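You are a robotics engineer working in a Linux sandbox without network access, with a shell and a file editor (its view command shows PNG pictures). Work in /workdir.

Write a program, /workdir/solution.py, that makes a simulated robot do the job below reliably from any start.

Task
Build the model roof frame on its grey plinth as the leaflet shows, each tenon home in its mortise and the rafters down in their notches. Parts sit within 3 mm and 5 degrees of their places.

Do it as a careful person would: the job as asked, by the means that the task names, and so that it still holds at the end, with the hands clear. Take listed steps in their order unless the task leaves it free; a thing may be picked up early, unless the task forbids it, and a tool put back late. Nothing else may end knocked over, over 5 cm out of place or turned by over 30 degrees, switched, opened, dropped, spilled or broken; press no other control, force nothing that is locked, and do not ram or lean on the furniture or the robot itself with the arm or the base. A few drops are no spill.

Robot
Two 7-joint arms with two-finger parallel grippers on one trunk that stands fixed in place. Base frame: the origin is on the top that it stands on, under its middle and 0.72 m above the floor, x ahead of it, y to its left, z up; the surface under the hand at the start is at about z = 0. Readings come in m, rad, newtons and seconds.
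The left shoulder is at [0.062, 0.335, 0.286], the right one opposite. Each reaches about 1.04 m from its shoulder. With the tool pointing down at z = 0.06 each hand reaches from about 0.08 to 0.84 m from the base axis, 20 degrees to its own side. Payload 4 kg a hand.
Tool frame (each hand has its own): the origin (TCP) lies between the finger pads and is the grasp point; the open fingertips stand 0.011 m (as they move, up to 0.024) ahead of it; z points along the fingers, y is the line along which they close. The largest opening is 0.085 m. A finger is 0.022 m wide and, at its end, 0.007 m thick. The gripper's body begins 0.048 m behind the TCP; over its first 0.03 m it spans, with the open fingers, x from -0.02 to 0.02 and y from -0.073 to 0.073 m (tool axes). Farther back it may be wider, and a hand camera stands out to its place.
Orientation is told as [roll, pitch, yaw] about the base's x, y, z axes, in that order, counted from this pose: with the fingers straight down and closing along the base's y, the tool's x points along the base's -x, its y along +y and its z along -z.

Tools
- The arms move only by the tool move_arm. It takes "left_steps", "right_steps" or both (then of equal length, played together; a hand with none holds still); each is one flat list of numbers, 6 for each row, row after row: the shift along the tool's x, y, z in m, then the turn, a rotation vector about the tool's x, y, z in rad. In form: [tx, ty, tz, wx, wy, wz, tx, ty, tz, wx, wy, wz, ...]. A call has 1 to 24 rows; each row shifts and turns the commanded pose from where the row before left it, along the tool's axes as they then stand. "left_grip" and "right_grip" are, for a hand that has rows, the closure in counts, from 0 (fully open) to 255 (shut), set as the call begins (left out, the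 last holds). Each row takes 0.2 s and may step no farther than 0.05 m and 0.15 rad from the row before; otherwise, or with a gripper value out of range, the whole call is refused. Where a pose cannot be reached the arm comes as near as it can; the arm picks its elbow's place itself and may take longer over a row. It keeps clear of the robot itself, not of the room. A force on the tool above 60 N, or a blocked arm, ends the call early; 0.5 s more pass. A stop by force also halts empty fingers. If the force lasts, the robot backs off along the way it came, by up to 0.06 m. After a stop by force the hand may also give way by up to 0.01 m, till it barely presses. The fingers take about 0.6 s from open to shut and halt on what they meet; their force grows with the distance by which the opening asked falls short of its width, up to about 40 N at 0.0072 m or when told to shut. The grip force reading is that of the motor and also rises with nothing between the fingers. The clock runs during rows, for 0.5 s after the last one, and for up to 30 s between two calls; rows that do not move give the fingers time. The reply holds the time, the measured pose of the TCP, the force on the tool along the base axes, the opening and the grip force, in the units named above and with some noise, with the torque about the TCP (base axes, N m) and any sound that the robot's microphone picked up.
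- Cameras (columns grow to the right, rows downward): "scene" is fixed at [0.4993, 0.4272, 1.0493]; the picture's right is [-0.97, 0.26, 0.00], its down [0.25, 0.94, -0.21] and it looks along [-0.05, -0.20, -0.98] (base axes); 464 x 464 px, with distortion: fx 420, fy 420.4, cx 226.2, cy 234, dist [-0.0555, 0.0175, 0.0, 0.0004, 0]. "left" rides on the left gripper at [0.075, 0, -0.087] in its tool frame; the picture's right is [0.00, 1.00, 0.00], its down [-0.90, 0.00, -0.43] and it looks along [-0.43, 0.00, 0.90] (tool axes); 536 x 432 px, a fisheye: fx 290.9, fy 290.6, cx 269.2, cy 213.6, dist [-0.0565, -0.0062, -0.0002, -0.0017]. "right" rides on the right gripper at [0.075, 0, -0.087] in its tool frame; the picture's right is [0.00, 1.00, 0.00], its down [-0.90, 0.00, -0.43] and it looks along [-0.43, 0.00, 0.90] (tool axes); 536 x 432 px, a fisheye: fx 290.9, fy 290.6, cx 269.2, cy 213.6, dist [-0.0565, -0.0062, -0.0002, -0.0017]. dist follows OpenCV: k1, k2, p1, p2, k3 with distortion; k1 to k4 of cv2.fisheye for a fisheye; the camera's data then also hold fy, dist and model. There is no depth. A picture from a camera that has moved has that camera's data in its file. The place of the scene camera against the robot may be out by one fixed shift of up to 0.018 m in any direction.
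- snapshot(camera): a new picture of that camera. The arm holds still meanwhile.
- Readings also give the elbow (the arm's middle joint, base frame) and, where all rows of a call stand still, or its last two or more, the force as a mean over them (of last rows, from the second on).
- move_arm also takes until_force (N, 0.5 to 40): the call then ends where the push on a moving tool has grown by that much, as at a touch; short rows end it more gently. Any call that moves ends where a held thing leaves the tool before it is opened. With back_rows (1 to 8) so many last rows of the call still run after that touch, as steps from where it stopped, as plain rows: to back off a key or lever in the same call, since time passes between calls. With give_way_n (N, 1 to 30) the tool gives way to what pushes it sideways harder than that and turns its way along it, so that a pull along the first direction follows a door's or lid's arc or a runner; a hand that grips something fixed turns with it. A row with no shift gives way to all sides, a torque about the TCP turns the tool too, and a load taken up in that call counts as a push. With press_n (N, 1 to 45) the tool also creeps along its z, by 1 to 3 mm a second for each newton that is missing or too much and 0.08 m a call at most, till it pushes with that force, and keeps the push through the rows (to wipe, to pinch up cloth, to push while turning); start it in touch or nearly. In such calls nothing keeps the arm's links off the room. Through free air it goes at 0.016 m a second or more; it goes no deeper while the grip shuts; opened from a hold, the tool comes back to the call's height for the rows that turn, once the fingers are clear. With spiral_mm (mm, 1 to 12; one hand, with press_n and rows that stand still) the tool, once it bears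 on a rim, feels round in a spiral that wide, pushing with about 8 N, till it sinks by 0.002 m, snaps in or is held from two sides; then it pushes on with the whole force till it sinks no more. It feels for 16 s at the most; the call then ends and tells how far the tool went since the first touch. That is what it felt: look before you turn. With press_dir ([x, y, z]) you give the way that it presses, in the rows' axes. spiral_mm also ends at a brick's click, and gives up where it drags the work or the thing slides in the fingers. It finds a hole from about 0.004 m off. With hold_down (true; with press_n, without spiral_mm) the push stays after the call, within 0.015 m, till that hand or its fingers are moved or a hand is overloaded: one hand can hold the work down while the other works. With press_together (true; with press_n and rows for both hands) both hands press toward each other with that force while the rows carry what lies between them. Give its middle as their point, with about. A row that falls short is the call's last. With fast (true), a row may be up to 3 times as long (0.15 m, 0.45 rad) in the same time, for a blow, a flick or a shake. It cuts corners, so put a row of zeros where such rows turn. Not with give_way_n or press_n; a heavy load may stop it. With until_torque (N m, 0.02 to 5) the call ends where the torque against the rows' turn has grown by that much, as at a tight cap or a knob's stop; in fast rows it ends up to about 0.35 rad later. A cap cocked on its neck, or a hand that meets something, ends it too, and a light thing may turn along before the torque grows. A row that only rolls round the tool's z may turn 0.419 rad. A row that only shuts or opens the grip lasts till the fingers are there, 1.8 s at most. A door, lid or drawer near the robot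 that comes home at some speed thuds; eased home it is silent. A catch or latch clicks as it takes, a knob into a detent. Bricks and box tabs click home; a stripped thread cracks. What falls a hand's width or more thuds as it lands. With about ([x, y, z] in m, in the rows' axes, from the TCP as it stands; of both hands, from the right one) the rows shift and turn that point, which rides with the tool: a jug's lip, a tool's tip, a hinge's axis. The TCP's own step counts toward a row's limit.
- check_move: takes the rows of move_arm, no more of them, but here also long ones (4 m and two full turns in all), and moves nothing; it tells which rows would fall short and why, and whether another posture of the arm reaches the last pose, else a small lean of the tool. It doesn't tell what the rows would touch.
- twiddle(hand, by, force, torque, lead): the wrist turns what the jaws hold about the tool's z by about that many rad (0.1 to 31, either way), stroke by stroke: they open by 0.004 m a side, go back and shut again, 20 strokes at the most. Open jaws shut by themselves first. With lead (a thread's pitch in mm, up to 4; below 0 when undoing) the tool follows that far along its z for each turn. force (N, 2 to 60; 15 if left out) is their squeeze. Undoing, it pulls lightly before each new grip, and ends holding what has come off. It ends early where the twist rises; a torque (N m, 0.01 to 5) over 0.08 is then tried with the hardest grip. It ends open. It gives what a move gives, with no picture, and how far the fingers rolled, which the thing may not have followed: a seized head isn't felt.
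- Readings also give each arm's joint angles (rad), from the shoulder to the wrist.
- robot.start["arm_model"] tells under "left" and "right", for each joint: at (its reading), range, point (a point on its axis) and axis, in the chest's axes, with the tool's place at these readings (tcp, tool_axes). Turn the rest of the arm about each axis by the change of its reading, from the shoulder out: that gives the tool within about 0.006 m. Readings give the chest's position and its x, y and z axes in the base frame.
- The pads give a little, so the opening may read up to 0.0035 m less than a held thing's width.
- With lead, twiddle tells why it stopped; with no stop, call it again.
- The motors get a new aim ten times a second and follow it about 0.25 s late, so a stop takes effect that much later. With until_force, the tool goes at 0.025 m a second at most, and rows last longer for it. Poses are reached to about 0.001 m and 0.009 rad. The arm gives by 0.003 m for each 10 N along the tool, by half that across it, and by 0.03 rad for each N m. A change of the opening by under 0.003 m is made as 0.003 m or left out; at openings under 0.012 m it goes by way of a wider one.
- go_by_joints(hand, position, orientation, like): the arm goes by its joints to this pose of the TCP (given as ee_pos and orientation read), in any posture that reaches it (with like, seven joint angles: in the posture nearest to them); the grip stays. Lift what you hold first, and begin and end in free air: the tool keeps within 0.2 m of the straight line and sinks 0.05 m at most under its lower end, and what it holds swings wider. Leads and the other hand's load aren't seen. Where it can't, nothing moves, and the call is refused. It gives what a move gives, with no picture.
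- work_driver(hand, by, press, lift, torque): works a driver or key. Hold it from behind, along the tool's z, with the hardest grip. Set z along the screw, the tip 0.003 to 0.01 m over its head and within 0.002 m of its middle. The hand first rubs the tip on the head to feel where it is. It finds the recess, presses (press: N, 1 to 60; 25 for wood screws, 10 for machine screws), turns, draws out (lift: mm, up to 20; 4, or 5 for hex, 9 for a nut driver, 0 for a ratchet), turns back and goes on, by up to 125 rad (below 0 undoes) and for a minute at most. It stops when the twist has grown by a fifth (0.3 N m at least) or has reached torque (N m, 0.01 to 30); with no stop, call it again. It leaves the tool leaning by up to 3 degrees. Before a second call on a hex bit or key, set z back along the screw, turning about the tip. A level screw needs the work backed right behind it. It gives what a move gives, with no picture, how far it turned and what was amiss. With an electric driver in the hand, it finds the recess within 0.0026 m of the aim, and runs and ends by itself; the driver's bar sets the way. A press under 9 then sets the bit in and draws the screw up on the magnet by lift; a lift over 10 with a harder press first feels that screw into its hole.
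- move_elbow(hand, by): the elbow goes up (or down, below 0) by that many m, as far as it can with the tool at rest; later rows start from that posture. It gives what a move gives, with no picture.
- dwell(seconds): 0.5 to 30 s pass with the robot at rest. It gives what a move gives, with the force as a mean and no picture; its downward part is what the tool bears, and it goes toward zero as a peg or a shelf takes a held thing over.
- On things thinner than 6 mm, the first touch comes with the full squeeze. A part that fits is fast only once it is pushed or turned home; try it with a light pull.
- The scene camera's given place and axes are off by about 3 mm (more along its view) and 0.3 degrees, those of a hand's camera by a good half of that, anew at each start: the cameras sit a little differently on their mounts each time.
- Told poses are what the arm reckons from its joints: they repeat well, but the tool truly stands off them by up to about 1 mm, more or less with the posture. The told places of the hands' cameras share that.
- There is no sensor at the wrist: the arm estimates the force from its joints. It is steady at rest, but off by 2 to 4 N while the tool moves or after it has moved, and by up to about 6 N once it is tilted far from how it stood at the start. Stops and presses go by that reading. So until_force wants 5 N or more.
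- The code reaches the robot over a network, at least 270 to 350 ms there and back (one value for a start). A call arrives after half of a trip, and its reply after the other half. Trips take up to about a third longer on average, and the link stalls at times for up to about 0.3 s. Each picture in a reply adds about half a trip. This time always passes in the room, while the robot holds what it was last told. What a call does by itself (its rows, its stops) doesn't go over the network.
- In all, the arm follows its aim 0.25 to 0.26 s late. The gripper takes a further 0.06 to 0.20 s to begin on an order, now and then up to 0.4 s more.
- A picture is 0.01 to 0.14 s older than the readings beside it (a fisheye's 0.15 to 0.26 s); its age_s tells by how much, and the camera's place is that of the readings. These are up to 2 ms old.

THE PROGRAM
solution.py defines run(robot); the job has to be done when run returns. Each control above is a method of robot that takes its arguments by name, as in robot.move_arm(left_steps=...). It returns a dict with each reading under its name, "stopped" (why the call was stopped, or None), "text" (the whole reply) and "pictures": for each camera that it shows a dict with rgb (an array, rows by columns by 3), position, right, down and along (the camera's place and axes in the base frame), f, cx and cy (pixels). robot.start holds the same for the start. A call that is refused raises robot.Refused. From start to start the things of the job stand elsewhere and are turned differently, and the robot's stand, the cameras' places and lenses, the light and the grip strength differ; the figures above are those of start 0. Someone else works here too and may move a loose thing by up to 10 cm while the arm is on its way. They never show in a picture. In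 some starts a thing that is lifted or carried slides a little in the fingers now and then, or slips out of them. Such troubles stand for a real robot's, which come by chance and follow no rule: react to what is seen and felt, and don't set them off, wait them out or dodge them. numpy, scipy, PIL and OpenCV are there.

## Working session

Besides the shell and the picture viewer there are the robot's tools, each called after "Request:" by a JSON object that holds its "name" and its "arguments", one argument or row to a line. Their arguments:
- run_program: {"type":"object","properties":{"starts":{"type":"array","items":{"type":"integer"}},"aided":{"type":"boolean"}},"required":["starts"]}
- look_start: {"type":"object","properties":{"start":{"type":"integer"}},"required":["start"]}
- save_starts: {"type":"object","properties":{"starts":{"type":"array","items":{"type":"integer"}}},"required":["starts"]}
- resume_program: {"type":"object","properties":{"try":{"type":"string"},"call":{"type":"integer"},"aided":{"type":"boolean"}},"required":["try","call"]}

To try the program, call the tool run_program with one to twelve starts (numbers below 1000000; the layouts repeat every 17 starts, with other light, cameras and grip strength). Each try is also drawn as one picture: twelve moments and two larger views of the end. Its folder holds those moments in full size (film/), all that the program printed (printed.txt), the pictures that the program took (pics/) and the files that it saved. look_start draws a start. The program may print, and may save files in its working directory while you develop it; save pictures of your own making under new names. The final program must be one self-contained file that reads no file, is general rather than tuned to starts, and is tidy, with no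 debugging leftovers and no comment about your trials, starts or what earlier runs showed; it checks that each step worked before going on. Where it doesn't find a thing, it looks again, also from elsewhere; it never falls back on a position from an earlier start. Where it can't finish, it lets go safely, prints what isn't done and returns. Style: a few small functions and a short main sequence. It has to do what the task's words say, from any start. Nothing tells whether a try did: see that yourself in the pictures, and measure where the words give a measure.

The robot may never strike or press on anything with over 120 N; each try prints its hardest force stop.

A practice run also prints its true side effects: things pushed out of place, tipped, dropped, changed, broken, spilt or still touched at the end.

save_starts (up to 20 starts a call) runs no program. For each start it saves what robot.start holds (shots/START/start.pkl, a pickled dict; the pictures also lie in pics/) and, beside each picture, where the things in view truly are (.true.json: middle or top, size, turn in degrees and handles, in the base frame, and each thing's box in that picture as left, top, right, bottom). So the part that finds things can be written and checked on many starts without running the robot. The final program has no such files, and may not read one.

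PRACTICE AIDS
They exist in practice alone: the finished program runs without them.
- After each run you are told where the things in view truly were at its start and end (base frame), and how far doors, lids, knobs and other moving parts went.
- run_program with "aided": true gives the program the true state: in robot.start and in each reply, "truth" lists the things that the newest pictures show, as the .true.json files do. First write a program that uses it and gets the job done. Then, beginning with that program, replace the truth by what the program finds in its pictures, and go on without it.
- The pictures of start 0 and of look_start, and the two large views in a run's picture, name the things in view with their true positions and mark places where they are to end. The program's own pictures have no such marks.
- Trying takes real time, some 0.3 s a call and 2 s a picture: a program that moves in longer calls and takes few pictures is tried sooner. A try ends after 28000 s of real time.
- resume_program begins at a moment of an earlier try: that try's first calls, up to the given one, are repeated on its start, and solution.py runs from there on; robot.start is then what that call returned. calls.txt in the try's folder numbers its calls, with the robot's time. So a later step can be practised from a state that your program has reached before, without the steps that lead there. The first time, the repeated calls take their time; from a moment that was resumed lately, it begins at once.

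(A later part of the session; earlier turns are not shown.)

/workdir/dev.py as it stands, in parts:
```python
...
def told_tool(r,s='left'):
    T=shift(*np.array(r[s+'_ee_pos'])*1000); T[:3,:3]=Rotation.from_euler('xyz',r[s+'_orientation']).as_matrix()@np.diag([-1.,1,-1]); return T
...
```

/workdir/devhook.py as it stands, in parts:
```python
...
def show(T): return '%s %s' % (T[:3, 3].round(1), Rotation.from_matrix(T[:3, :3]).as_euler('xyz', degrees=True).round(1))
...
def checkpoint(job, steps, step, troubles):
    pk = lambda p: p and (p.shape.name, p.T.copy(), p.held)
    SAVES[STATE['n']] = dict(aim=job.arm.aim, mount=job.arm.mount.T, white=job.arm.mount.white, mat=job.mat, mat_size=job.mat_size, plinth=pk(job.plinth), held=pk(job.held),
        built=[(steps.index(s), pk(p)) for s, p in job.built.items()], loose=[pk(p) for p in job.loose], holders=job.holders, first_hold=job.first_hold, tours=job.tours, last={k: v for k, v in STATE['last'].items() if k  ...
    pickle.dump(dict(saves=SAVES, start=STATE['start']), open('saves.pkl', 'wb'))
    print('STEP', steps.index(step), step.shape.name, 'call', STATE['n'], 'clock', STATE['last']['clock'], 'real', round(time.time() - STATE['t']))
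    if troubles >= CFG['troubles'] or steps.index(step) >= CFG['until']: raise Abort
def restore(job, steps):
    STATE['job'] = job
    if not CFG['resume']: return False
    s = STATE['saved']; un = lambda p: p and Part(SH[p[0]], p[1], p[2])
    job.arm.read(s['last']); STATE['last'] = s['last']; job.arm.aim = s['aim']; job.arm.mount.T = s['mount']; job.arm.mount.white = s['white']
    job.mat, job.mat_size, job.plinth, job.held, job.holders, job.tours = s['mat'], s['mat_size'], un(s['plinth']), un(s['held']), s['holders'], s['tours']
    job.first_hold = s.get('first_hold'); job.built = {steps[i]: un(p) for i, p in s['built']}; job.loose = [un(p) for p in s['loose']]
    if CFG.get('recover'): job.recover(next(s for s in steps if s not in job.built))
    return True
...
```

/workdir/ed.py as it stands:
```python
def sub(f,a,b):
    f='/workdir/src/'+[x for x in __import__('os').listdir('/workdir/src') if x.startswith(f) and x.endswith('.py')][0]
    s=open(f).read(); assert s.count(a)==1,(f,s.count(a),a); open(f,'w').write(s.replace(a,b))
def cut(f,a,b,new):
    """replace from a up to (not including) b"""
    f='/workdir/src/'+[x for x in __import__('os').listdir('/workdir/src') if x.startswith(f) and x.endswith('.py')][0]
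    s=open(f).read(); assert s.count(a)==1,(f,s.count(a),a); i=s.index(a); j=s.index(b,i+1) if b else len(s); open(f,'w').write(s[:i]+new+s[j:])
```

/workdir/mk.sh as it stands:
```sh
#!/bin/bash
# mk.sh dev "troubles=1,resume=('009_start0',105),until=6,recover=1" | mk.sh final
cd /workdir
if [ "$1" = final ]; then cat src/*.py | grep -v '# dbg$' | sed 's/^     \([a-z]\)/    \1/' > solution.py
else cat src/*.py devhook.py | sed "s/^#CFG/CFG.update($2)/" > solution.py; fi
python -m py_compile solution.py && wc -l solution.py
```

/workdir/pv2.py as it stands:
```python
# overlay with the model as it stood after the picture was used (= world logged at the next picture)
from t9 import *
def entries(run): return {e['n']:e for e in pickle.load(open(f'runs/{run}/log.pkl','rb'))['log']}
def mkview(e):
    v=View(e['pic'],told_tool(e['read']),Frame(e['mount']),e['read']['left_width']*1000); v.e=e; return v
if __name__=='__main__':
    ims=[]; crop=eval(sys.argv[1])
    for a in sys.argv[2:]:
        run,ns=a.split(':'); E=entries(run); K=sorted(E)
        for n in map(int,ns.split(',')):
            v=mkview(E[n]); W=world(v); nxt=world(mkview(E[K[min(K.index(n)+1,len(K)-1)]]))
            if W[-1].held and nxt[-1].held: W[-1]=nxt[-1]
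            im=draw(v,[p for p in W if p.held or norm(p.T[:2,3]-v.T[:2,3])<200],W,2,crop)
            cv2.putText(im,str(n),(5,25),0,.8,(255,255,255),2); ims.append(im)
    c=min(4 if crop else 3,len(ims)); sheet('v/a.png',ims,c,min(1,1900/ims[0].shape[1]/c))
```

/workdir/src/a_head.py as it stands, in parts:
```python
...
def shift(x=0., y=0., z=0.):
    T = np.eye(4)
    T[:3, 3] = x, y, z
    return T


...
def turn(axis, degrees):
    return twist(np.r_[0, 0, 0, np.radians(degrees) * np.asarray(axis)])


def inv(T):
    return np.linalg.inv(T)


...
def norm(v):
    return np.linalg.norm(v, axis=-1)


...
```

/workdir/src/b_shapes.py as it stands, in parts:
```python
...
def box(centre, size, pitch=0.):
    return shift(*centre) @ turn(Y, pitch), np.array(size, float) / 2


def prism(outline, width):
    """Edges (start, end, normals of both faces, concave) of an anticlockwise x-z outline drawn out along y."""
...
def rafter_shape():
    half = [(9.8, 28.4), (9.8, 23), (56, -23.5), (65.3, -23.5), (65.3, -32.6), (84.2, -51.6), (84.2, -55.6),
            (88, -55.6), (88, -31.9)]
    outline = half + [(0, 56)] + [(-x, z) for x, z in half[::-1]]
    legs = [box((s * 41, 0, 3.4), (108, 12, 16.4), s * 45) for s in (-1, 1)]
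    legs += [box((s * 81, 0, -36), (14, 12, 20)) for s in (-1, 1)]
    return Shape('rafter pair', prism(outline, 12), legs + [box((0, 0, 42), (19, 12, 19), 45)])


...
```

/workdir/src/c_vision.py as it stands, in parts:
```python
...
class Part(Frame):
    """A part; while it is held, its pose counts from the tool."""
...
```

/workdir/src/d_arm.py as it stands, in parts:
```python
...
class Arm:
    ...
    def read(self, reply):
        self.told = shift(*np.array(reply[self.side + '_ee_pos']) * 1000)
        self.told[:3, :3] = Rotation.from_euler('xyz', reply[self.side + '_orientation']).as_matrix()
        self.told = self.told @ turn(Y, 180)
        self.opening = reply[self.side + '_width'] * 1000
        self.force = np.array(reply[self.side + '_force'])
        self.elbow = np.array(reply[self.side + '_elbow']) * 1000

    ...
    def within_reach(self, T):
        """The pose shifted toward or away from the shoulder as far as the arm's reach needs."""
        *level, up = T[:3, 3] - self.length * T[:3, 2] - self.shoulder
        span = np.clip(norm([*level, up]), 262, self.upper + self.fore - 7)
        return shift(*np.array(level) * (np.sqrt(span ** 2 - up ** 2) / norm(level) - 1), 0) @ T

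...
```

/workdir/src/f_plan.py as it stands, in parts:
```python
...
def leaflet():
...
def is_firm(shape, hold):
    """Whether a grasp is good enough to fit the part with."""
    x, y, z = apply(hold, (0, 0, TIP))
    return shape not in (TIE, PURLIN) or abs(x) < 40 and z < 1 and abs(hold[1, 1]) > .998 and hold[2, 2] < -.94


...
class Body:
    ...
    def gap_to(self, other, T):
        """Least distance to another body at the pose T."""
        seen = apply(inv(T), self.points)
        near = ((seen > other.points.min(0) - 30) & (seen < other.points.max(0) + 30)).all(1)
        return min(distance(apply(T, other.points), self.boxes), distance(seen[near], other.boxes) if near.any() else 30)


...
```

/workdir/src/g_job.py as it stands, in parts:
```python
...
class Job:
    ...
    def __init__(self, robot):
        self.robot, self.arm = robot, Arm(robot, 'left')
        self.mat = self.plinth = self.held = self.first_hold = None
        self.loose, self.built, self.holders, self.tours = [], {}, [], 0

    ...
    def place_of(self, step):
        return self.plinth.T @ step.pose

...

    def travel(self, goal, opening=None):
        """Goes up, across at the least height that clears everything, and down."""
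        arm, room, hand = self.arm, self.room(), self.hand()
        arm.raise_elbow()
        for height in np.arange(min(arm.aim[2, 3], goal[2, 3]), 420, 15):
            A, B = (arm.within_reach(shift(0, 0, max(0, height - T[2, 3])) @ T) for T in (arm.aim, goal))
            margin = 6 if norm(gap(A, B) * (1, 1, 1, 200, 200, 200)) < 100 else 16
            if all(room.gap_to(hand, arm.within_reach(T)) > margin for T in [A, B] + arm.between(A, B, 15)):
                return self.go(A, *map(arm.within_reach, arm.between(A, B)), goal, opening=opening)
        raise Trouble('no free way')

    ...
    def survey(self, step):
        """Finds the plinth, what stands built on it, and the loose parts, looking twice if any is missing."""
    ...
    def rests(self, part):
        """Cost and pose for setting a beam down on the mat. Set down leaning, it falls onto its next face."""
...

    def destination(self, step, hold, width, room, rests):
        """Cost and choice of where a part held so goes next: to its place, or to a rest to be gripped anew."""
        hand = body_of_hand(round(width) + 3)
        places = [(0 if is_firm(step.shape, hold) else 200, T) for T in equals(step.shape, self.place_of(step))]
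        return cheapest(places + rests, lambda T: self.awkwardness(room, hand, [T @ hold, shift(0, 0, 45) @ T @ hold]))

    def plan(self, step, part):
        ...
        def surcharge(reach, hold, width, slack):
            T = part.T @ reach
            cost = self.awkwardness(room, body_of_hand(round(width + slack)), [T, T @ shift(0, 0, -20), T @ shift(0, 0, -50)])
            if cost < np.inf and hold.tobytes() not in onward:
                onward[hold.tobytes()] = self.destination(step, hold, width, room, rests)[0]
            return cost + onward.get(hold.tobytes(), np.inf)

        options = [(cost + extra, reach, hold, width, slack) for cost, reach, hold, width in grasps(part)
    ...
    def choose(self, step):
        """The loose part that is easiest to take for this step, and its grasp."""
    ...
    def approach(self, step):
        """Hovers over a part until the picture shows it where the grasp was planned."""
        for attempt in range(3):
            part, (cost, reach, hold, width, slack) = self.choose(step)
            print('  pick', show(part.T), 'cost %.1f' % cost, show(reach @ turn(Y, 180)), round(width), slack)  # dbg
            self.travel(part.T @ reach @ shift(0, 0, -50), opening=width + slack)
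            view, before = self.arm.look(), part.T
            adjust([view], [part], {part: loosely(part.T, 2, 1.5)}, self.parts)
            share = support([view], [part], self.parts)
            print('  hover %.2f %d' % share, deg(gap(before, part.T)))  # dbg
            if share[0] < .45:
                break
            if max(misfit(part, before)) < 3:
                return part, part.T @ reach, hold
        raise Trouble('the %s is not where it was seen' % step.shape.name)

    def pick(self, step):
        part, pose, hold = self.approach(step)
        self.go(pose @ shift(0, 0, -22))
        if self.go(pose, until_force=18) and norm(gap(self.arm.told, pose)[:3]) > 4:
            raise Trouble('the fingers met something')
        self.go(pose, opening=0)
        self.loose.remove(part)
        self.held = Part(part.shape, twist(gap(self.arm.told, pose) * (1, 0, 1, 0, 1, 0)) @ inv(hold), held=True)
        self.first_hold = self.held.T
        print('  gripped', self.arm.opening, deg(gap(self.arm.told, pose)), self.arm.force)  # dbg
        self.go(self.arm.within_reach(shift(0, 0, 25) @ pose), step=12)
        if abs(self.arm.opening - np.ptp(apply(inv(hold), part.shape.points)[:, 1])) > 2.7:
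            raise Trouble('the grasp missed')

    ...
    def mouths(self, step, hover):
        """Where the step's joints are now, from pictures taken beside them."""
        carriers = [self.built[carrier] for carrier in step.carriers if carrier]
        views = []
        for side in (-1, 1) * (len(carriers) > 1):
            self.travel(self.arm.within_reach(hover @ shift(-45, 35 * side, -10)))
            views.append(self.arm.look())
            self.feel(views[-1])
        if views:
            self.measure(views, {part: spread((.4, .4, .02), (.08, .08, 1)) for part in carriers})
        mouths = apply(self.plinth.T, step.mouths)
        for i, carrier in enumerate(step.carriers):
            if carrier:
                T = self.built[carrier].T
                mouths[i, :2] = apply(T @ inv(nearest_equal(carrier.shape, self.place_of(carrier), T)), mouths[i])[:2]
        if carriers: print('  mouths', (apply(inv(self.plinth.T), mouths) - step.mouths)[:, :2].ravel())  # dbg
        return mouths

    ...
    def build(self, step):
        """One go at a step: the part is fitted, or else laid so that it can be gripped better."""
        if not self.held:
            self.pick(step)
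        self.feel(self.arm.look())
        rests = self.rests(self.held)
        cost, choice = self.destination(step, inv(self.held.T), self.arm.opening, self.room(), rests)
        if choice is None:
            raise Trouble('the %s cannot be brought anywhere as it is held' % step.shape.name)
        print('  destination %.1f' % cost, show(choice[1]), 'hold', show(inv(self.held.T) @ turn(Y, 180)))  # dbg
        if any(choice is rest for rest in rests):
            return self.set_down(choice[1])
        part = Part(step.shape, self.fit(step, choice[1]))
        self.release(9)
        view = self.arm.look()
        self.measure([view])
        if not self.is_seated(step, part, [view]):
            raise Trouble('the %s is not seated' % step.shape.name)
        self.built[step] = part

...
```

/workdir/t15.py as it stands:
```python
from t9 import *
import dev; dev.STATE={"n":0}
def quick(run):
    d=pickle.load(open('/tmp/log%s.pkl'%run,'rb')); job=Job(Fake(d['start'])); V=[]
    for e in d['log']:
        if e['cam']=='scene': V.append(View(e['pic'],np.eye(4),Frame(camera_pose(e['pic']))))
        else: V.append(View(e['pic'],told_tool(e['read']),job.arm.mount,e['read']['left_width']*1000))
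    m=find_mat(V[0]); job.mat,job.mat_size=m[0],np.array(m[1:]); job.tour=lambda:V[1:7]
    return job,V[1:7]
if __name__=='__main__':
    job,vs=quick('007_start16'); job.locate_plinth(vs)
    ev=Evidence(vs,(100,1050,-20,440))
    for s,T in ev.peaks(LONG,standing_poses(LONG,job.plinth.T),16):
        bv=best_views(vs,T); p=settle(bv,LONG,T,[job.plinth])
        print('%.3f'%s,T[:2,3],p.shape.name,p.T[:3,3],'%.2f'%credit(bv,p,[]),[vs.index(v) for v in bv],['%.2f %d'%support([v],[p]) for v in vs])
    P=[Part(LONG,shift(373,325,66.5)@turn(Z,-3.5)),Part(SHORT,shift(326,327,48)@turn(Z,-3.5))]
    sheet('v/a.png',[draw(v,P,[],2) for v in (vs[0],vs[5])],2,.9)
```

View /workdir/v/a.png

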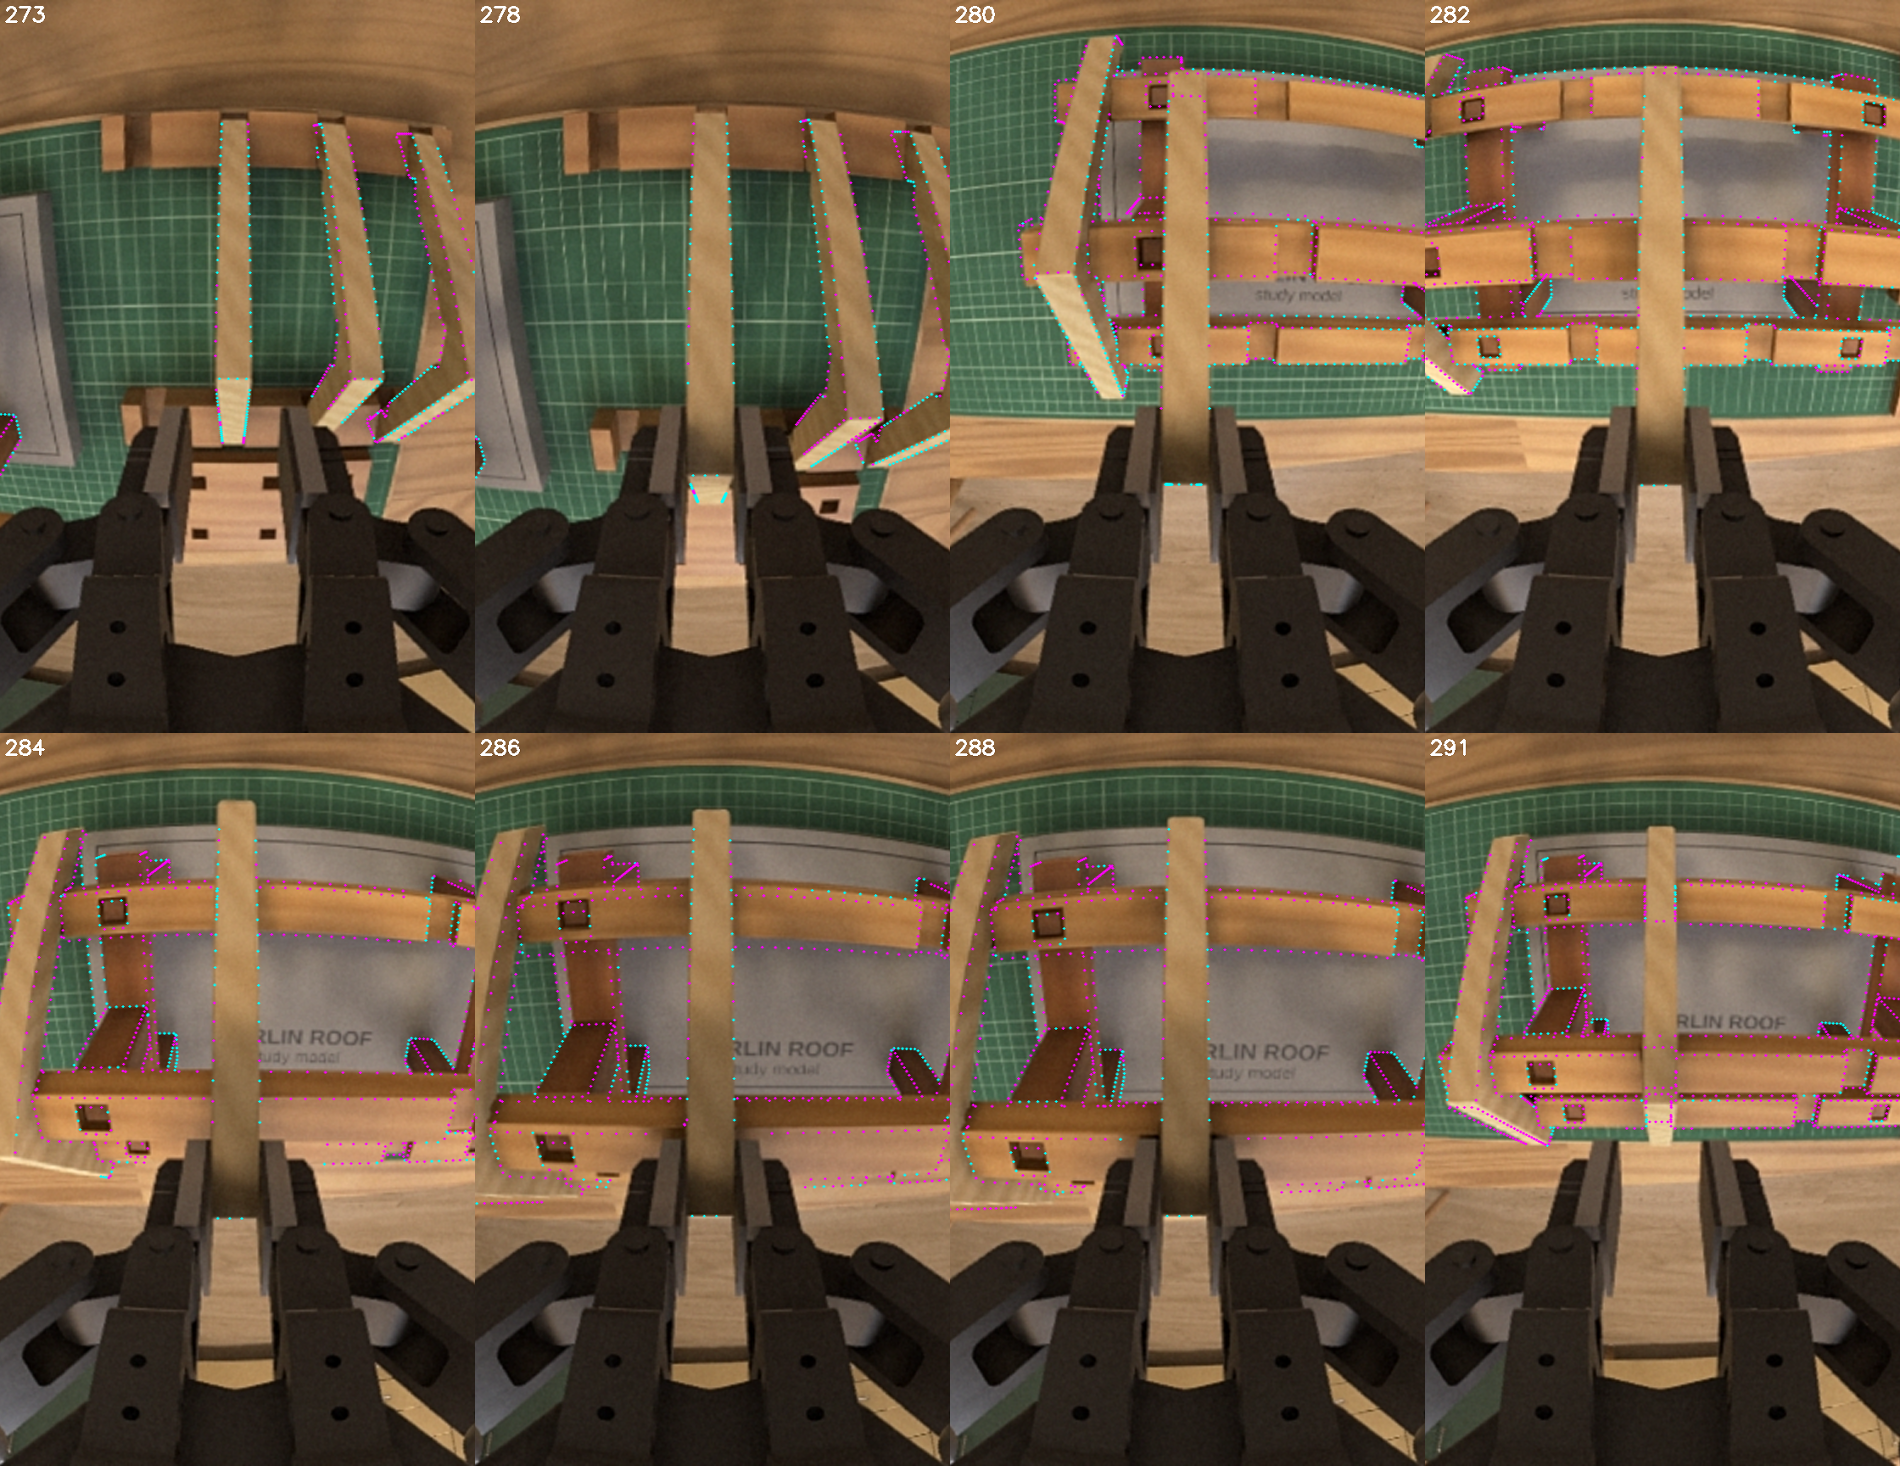

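```bash
cd /workdir && python - <<'E'
from ed import *
sub('b','box((s * 81, 0, -36), (14, 12, 20))','box((s * 85, 0, -42), (5.6, 11, 20))')
sub('b','prism(outline, 12)','prism(outline, 11.7)')
sub('b','(108, 12, 16.4)','(108, 11.7, 16.4)')
sub('b','(19, 12, 19)','(19, 11.7, 19)')
E
cat > tt.py <<'E'
# tt.py RUN from to name : truth of things near the tool
from pv2 import *
E=entries(sys.argv[1])
for n in sorted(E):
    if int(sys.argv[2])<=n<=int(sys.argv[3]):
        e=E[n]; t=e['truth']; t=t if isinstance(t,list) else t.get('things',t); T=told_tool(e['read'])
        t=sorted([x for x in t if sys.argv[4] in x['name']],key=lambda x:norm(np.array(x['centre'])*1000-T[:3,3]))[:1]
        print(n,show(T@turn(Y,180)),e['read']['left_width'],[(np.array(x['centre'])*1000,x['yaw'],x['tilt']) for x in t])
E
python tt.py 013_start26 210 232 notched; python pv2.py "(130,0,410,432)" 013_start26:212,217,219,221,223,225,227,229
```

```text
210 [498.  179.1 225.2] [  0.17 -20.17 175.9 ] 0.0269 [(array([571., 228., 125.]), -4.0, 0)]
212 [846.6 178.2  87.6] [-18.16   0.17  85.83] 0.0347 [(array([869., 177.,  17.]), -94.0, 0)]
217 [860.2 177.   64. ] [-18.28  -0.11  86.23] 0.0189 [(array([868., 176.,  41.]), -94.0, 9)]
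219 [522.9 210.3 236.5] [ -0.11   0.17 175.61] 0.0189 [(array([524., 210., 212.]), -4.0, 9)]
221 [518.4 141.7 236.8] [ -0.17  -0.17 175.78] 0.0189 [(array([519., 141., 213.]), -4.0, 9)]
223 [566.3 172.9 227.3] [ -0.17   0.   176.24] 0.0189 [(array([567., 172., 203.]), -4.0, 9)]
225 [565.4 172.8 212.2] [  0.     2.52 175.73] 0.0185 [(array([567., 172., 188.]), -4.0, 4)]
227 [564.9 172.7 207.4] [ -0.11   3.09 175.78] 0.0185 [(array([567., 172., 183.]), -4.0, 4)]
229 [565.5 172.9 202. ] [ -0.11   3.9  175.78] 0.0185 [(array([567., 173., 177.]), -4.0, 3)]
232 [563.5 173.  253.9] [ -0.11   4.01 175.84] 0.0273 [(array([567., 173., 177.]), -4.0, 0)]
```

View /workdir/v/a.png

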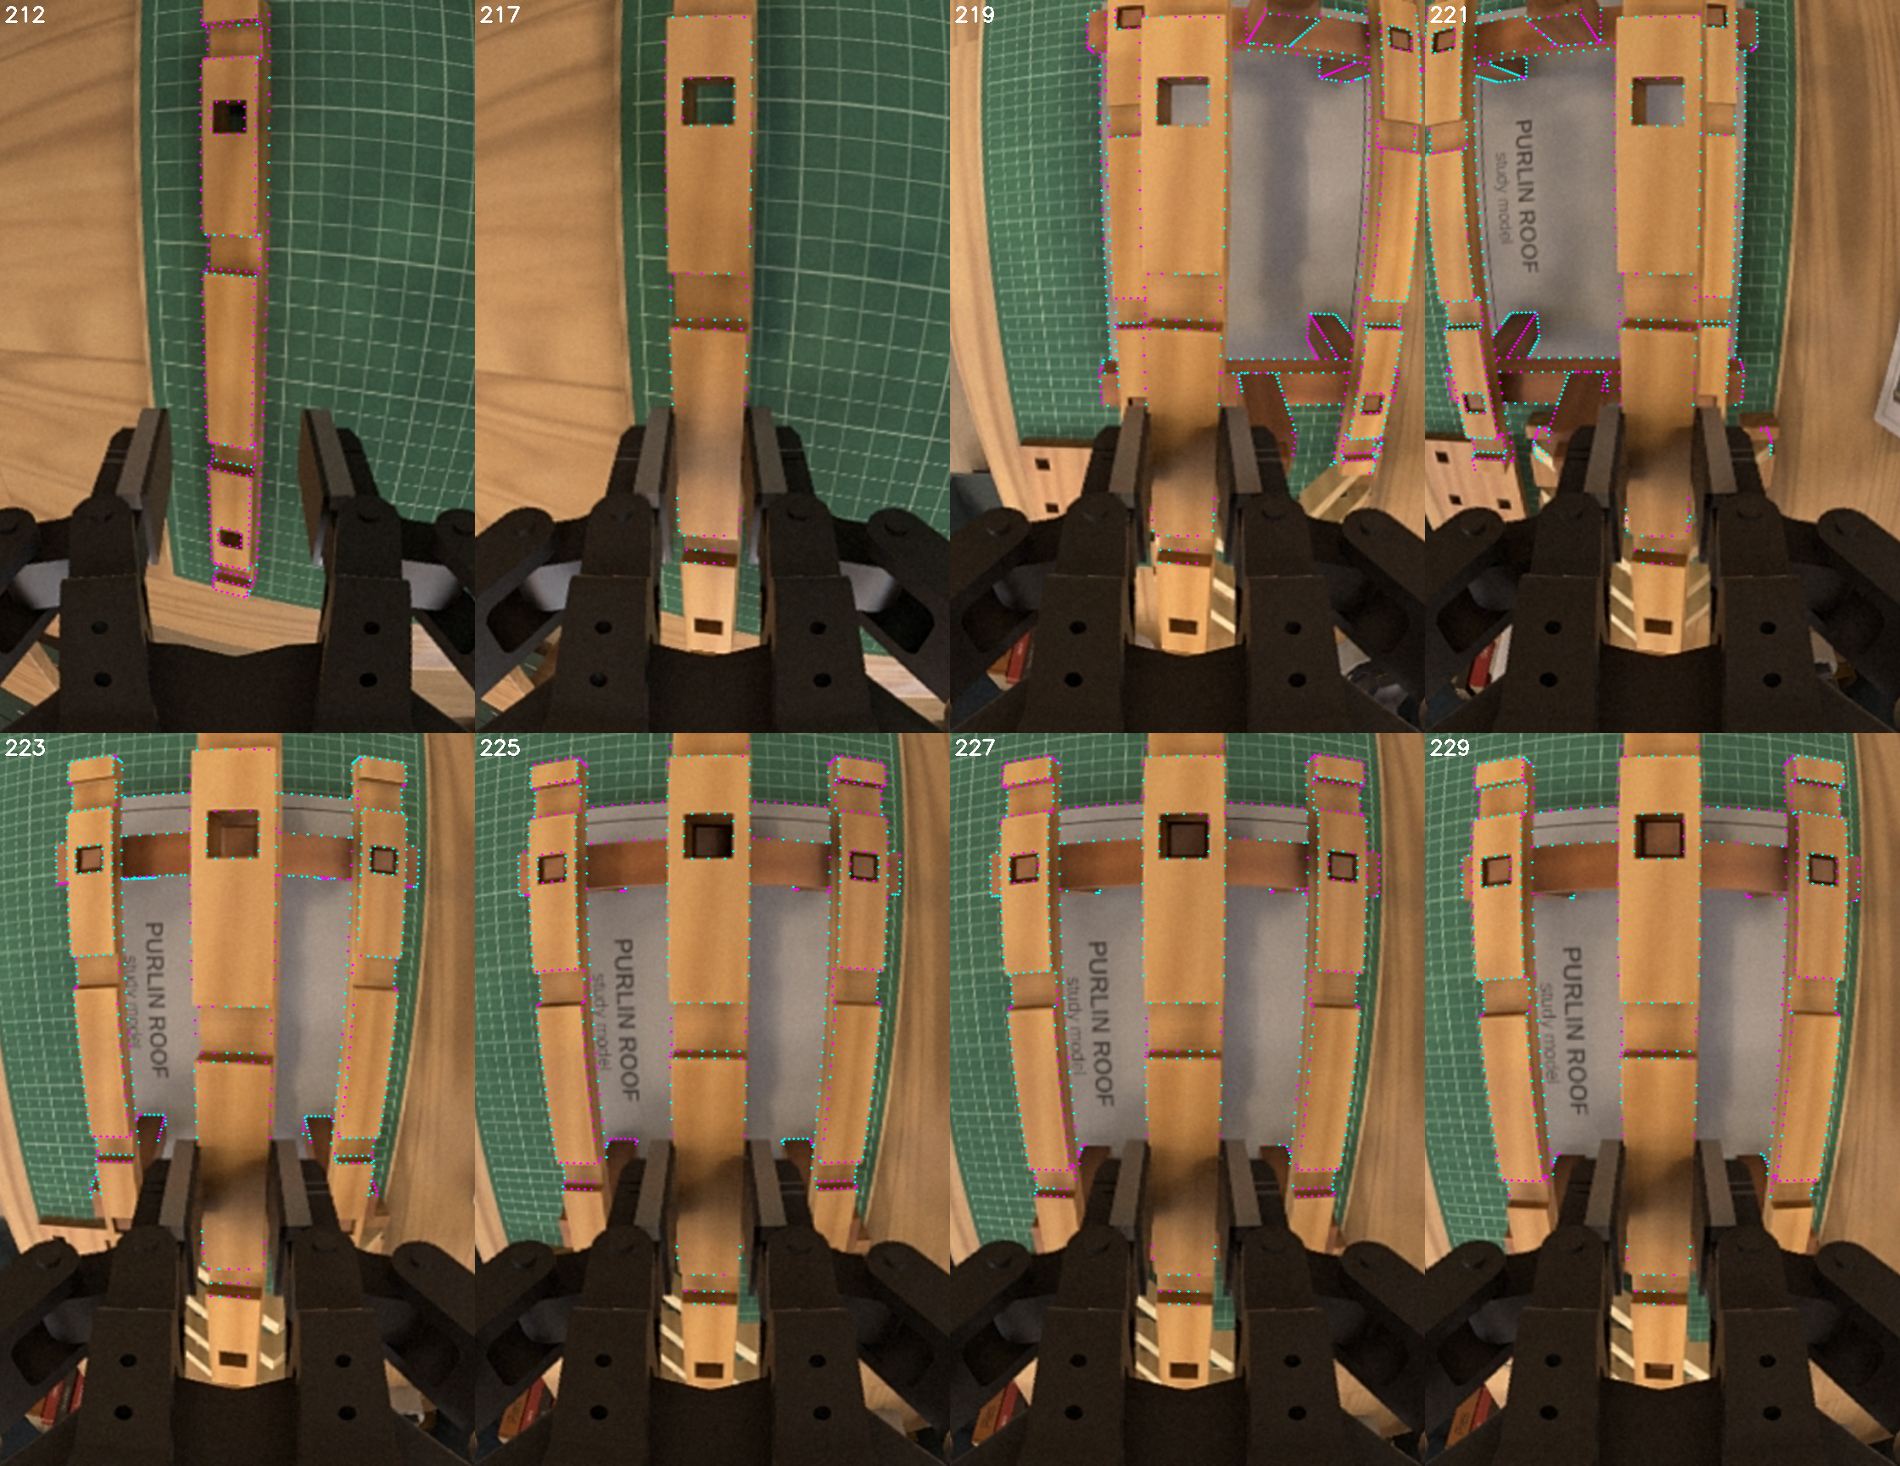

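```bash
cd /workdir && python - <<'E'
from ed import *
sub('g','''    def destination(self, step, hold, width, room, rests):''','''    def destination(self, step, hold, firm, width, room, rests):''')
sub('g','''(0 if is_firm(step.shape, hold) else 200, T)''','''(0 if firm else 200, T)''')
sub('g','''            if cost < np.inf and hold.tobytes() not in onward:
                onward[hold.tobytes()] = self.destination(step, hold, width, room, rests)[0]
            return cost + onward.get(hold.tobytes(), np.inf)
''','''            key = hold.tobytes(), is_firm(part.shape, reach)
            if cost < np.inf and key not in onward:
                onward[key] = self.destination(step, hold, key[1], width, room, rests)[0]
            return cost + onward.get(key, np.inf)
''')
sub('g','return part, part.T @ reach, hold','return part, reach, hold')
sub('g','''        part, pose, hold = self.approach(step)
''','''        part, reach, hold = self.approach(step)
        pose = part.T @ reach
''')
sub('g','''        self.first_hold = self.held.T
''','''        self.first_hold, self.firm = self.held.T, is_firm(part.shape, reach)
''')
sub('g','self.held = self.first_hold = None','self.held = self.first_hold = self.firm = None')
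sub('g','self.destination(step, inv(self.held.T), self.arm.opening','self.destination(step, inv(self.held.T), self.firm, self.arm.opening')
sub('g','''            self.travel(self.arm.within_reach(hover @ shift(-45, 35 * side, -10)))
''','''            self.travel(self.clear_above(hover @ shift(-45, 35 * side, -10)))
''')
sub('g','''    def travel(self, goal, opening=None):''','''    def clear_above(self, T):
        """The tool's pose T, raised until hand and load have room."""
        room, hand = self.room(), self.hand()
        poses = [self.arm.within_reach(shift(0, 0, lift) @ T) for lift in range(0, 150, 5)]
        return next((pose for pose in poses if room.gap_to(hand, pose) > 12), poses[-1])

    def travel(self, goal, opening=None):''')
E
python - <<'E'
s=open('/workdir/devhook.py').read()
s=s.replace("first_hold=job.first_hold,","first_hold=job.first_hold, firm=job.firm,").replace("    job.first_hold =","    job.firm = s.get('firm', True); job.first_hold =")
open('/workdir/devhook.py','w').write(s)
E
cat > t18.py <<'E'
from t15 import *
for run in sys.argv[1:]:
    job,vs=quick(run); job.survey(leaflet()[0])
    for step in leaflet():
        t=time.time()
        try: part,(cost,reach,hold,width,slack)=job.choose(step)
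        except Trouble as e: print(e); continue
        t1=time.time()-t
        c,ch=job.destination(step,hold,is_firm(part.shape,reach),width,job.room(part),job.rests(part))
        if cost>12: print(run,step.shape.name[:5],'%.1fs'%t1,part.T[:2,3].round(),'cost %.0f'%cost,show(reach@turn(Y,180)),slack,'->%.0f'%c,ch[1][:3,3].round())
        job.loose.remove(part); job.built[step]=Part(step.shape,job.place_of(step))
E
export OMP_NUM_THREADS=1; python t18.py 009_start4 006_start1 006_start3 007_start11 > v/o0 & python t18.py 007_start12 007_start13 007_start16 > v/o1; wait; cat v/o0 v/o1 | grep -v 'seated\|^survey' | cut -c1-170; ./mk.sh dev "troubles=4"
```

```text
009_start4 notch 8.6s [888. 150.] cost 34 [-6.21  8.88 23.13] [  21.67   13.98 -174.52] 12 ->38 [511. 324.  17.]
006_start1 tie b 13.5s [932. 204.] cost 36 [ 56.25  22.17 -11.3 ] [-117.    0.    0.] 12 ->88 [519. 350.  18.]
006_start1 notch 3.4s [864. 224.] cost 22 [32.    5.67 21.15] [ 15.   0. 180.] 12 ->38 [559. 350.  17.]
006_start3 notch 2.2s [898. 243.] cost 24 [44.    4.62 21.75] [-13.79  29.28  -6.84] 12 ->38 [732. 198.  17.]
007_start12 notch 2.0s [904. 194.] cost 24 [76.    3.56 22.5 ] [ 10.36 -29.59 174.84] 12 ->38 [508. 326.  17.]
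007_start13 notch 7.2s [868. 251.] cost 26 [-25.79  28.16  -7.55] [104.51   3.84 165.49] 5 ->6 [493. 345.  21.]
no notched beam that can be taken
1290 solution.py
```

```bash
cd /workdir && ls && wc -l src/*
```

```text
__pycache__
base.py
cal0.pkl
dev.py
devhook.py
ed.py
keep_013.py
mk.sh
pics
pv.py
pv2.py
runs
shots
solution.py
src
start0
t1.py
t10.py
t11.py
t12.py
t13.py
t14.py
t15.py
t16.py
t17.py
t18.py
t2.py
t3.py
t4.py
t5.py
t6.py
t7.py
t8.py
t9.py
tab.py
tr.py
tt.py
v
vlib.py
x1.py
   58 src/a_head.py
  124 src/b_shapes.py
  179 src/c_vision.py
  105 src/d_arm.py
  238 src/e_find.py
  130 src/f_plan.py
  365 src/g_job.py
   30 src/h_main.py
 1229 total
```

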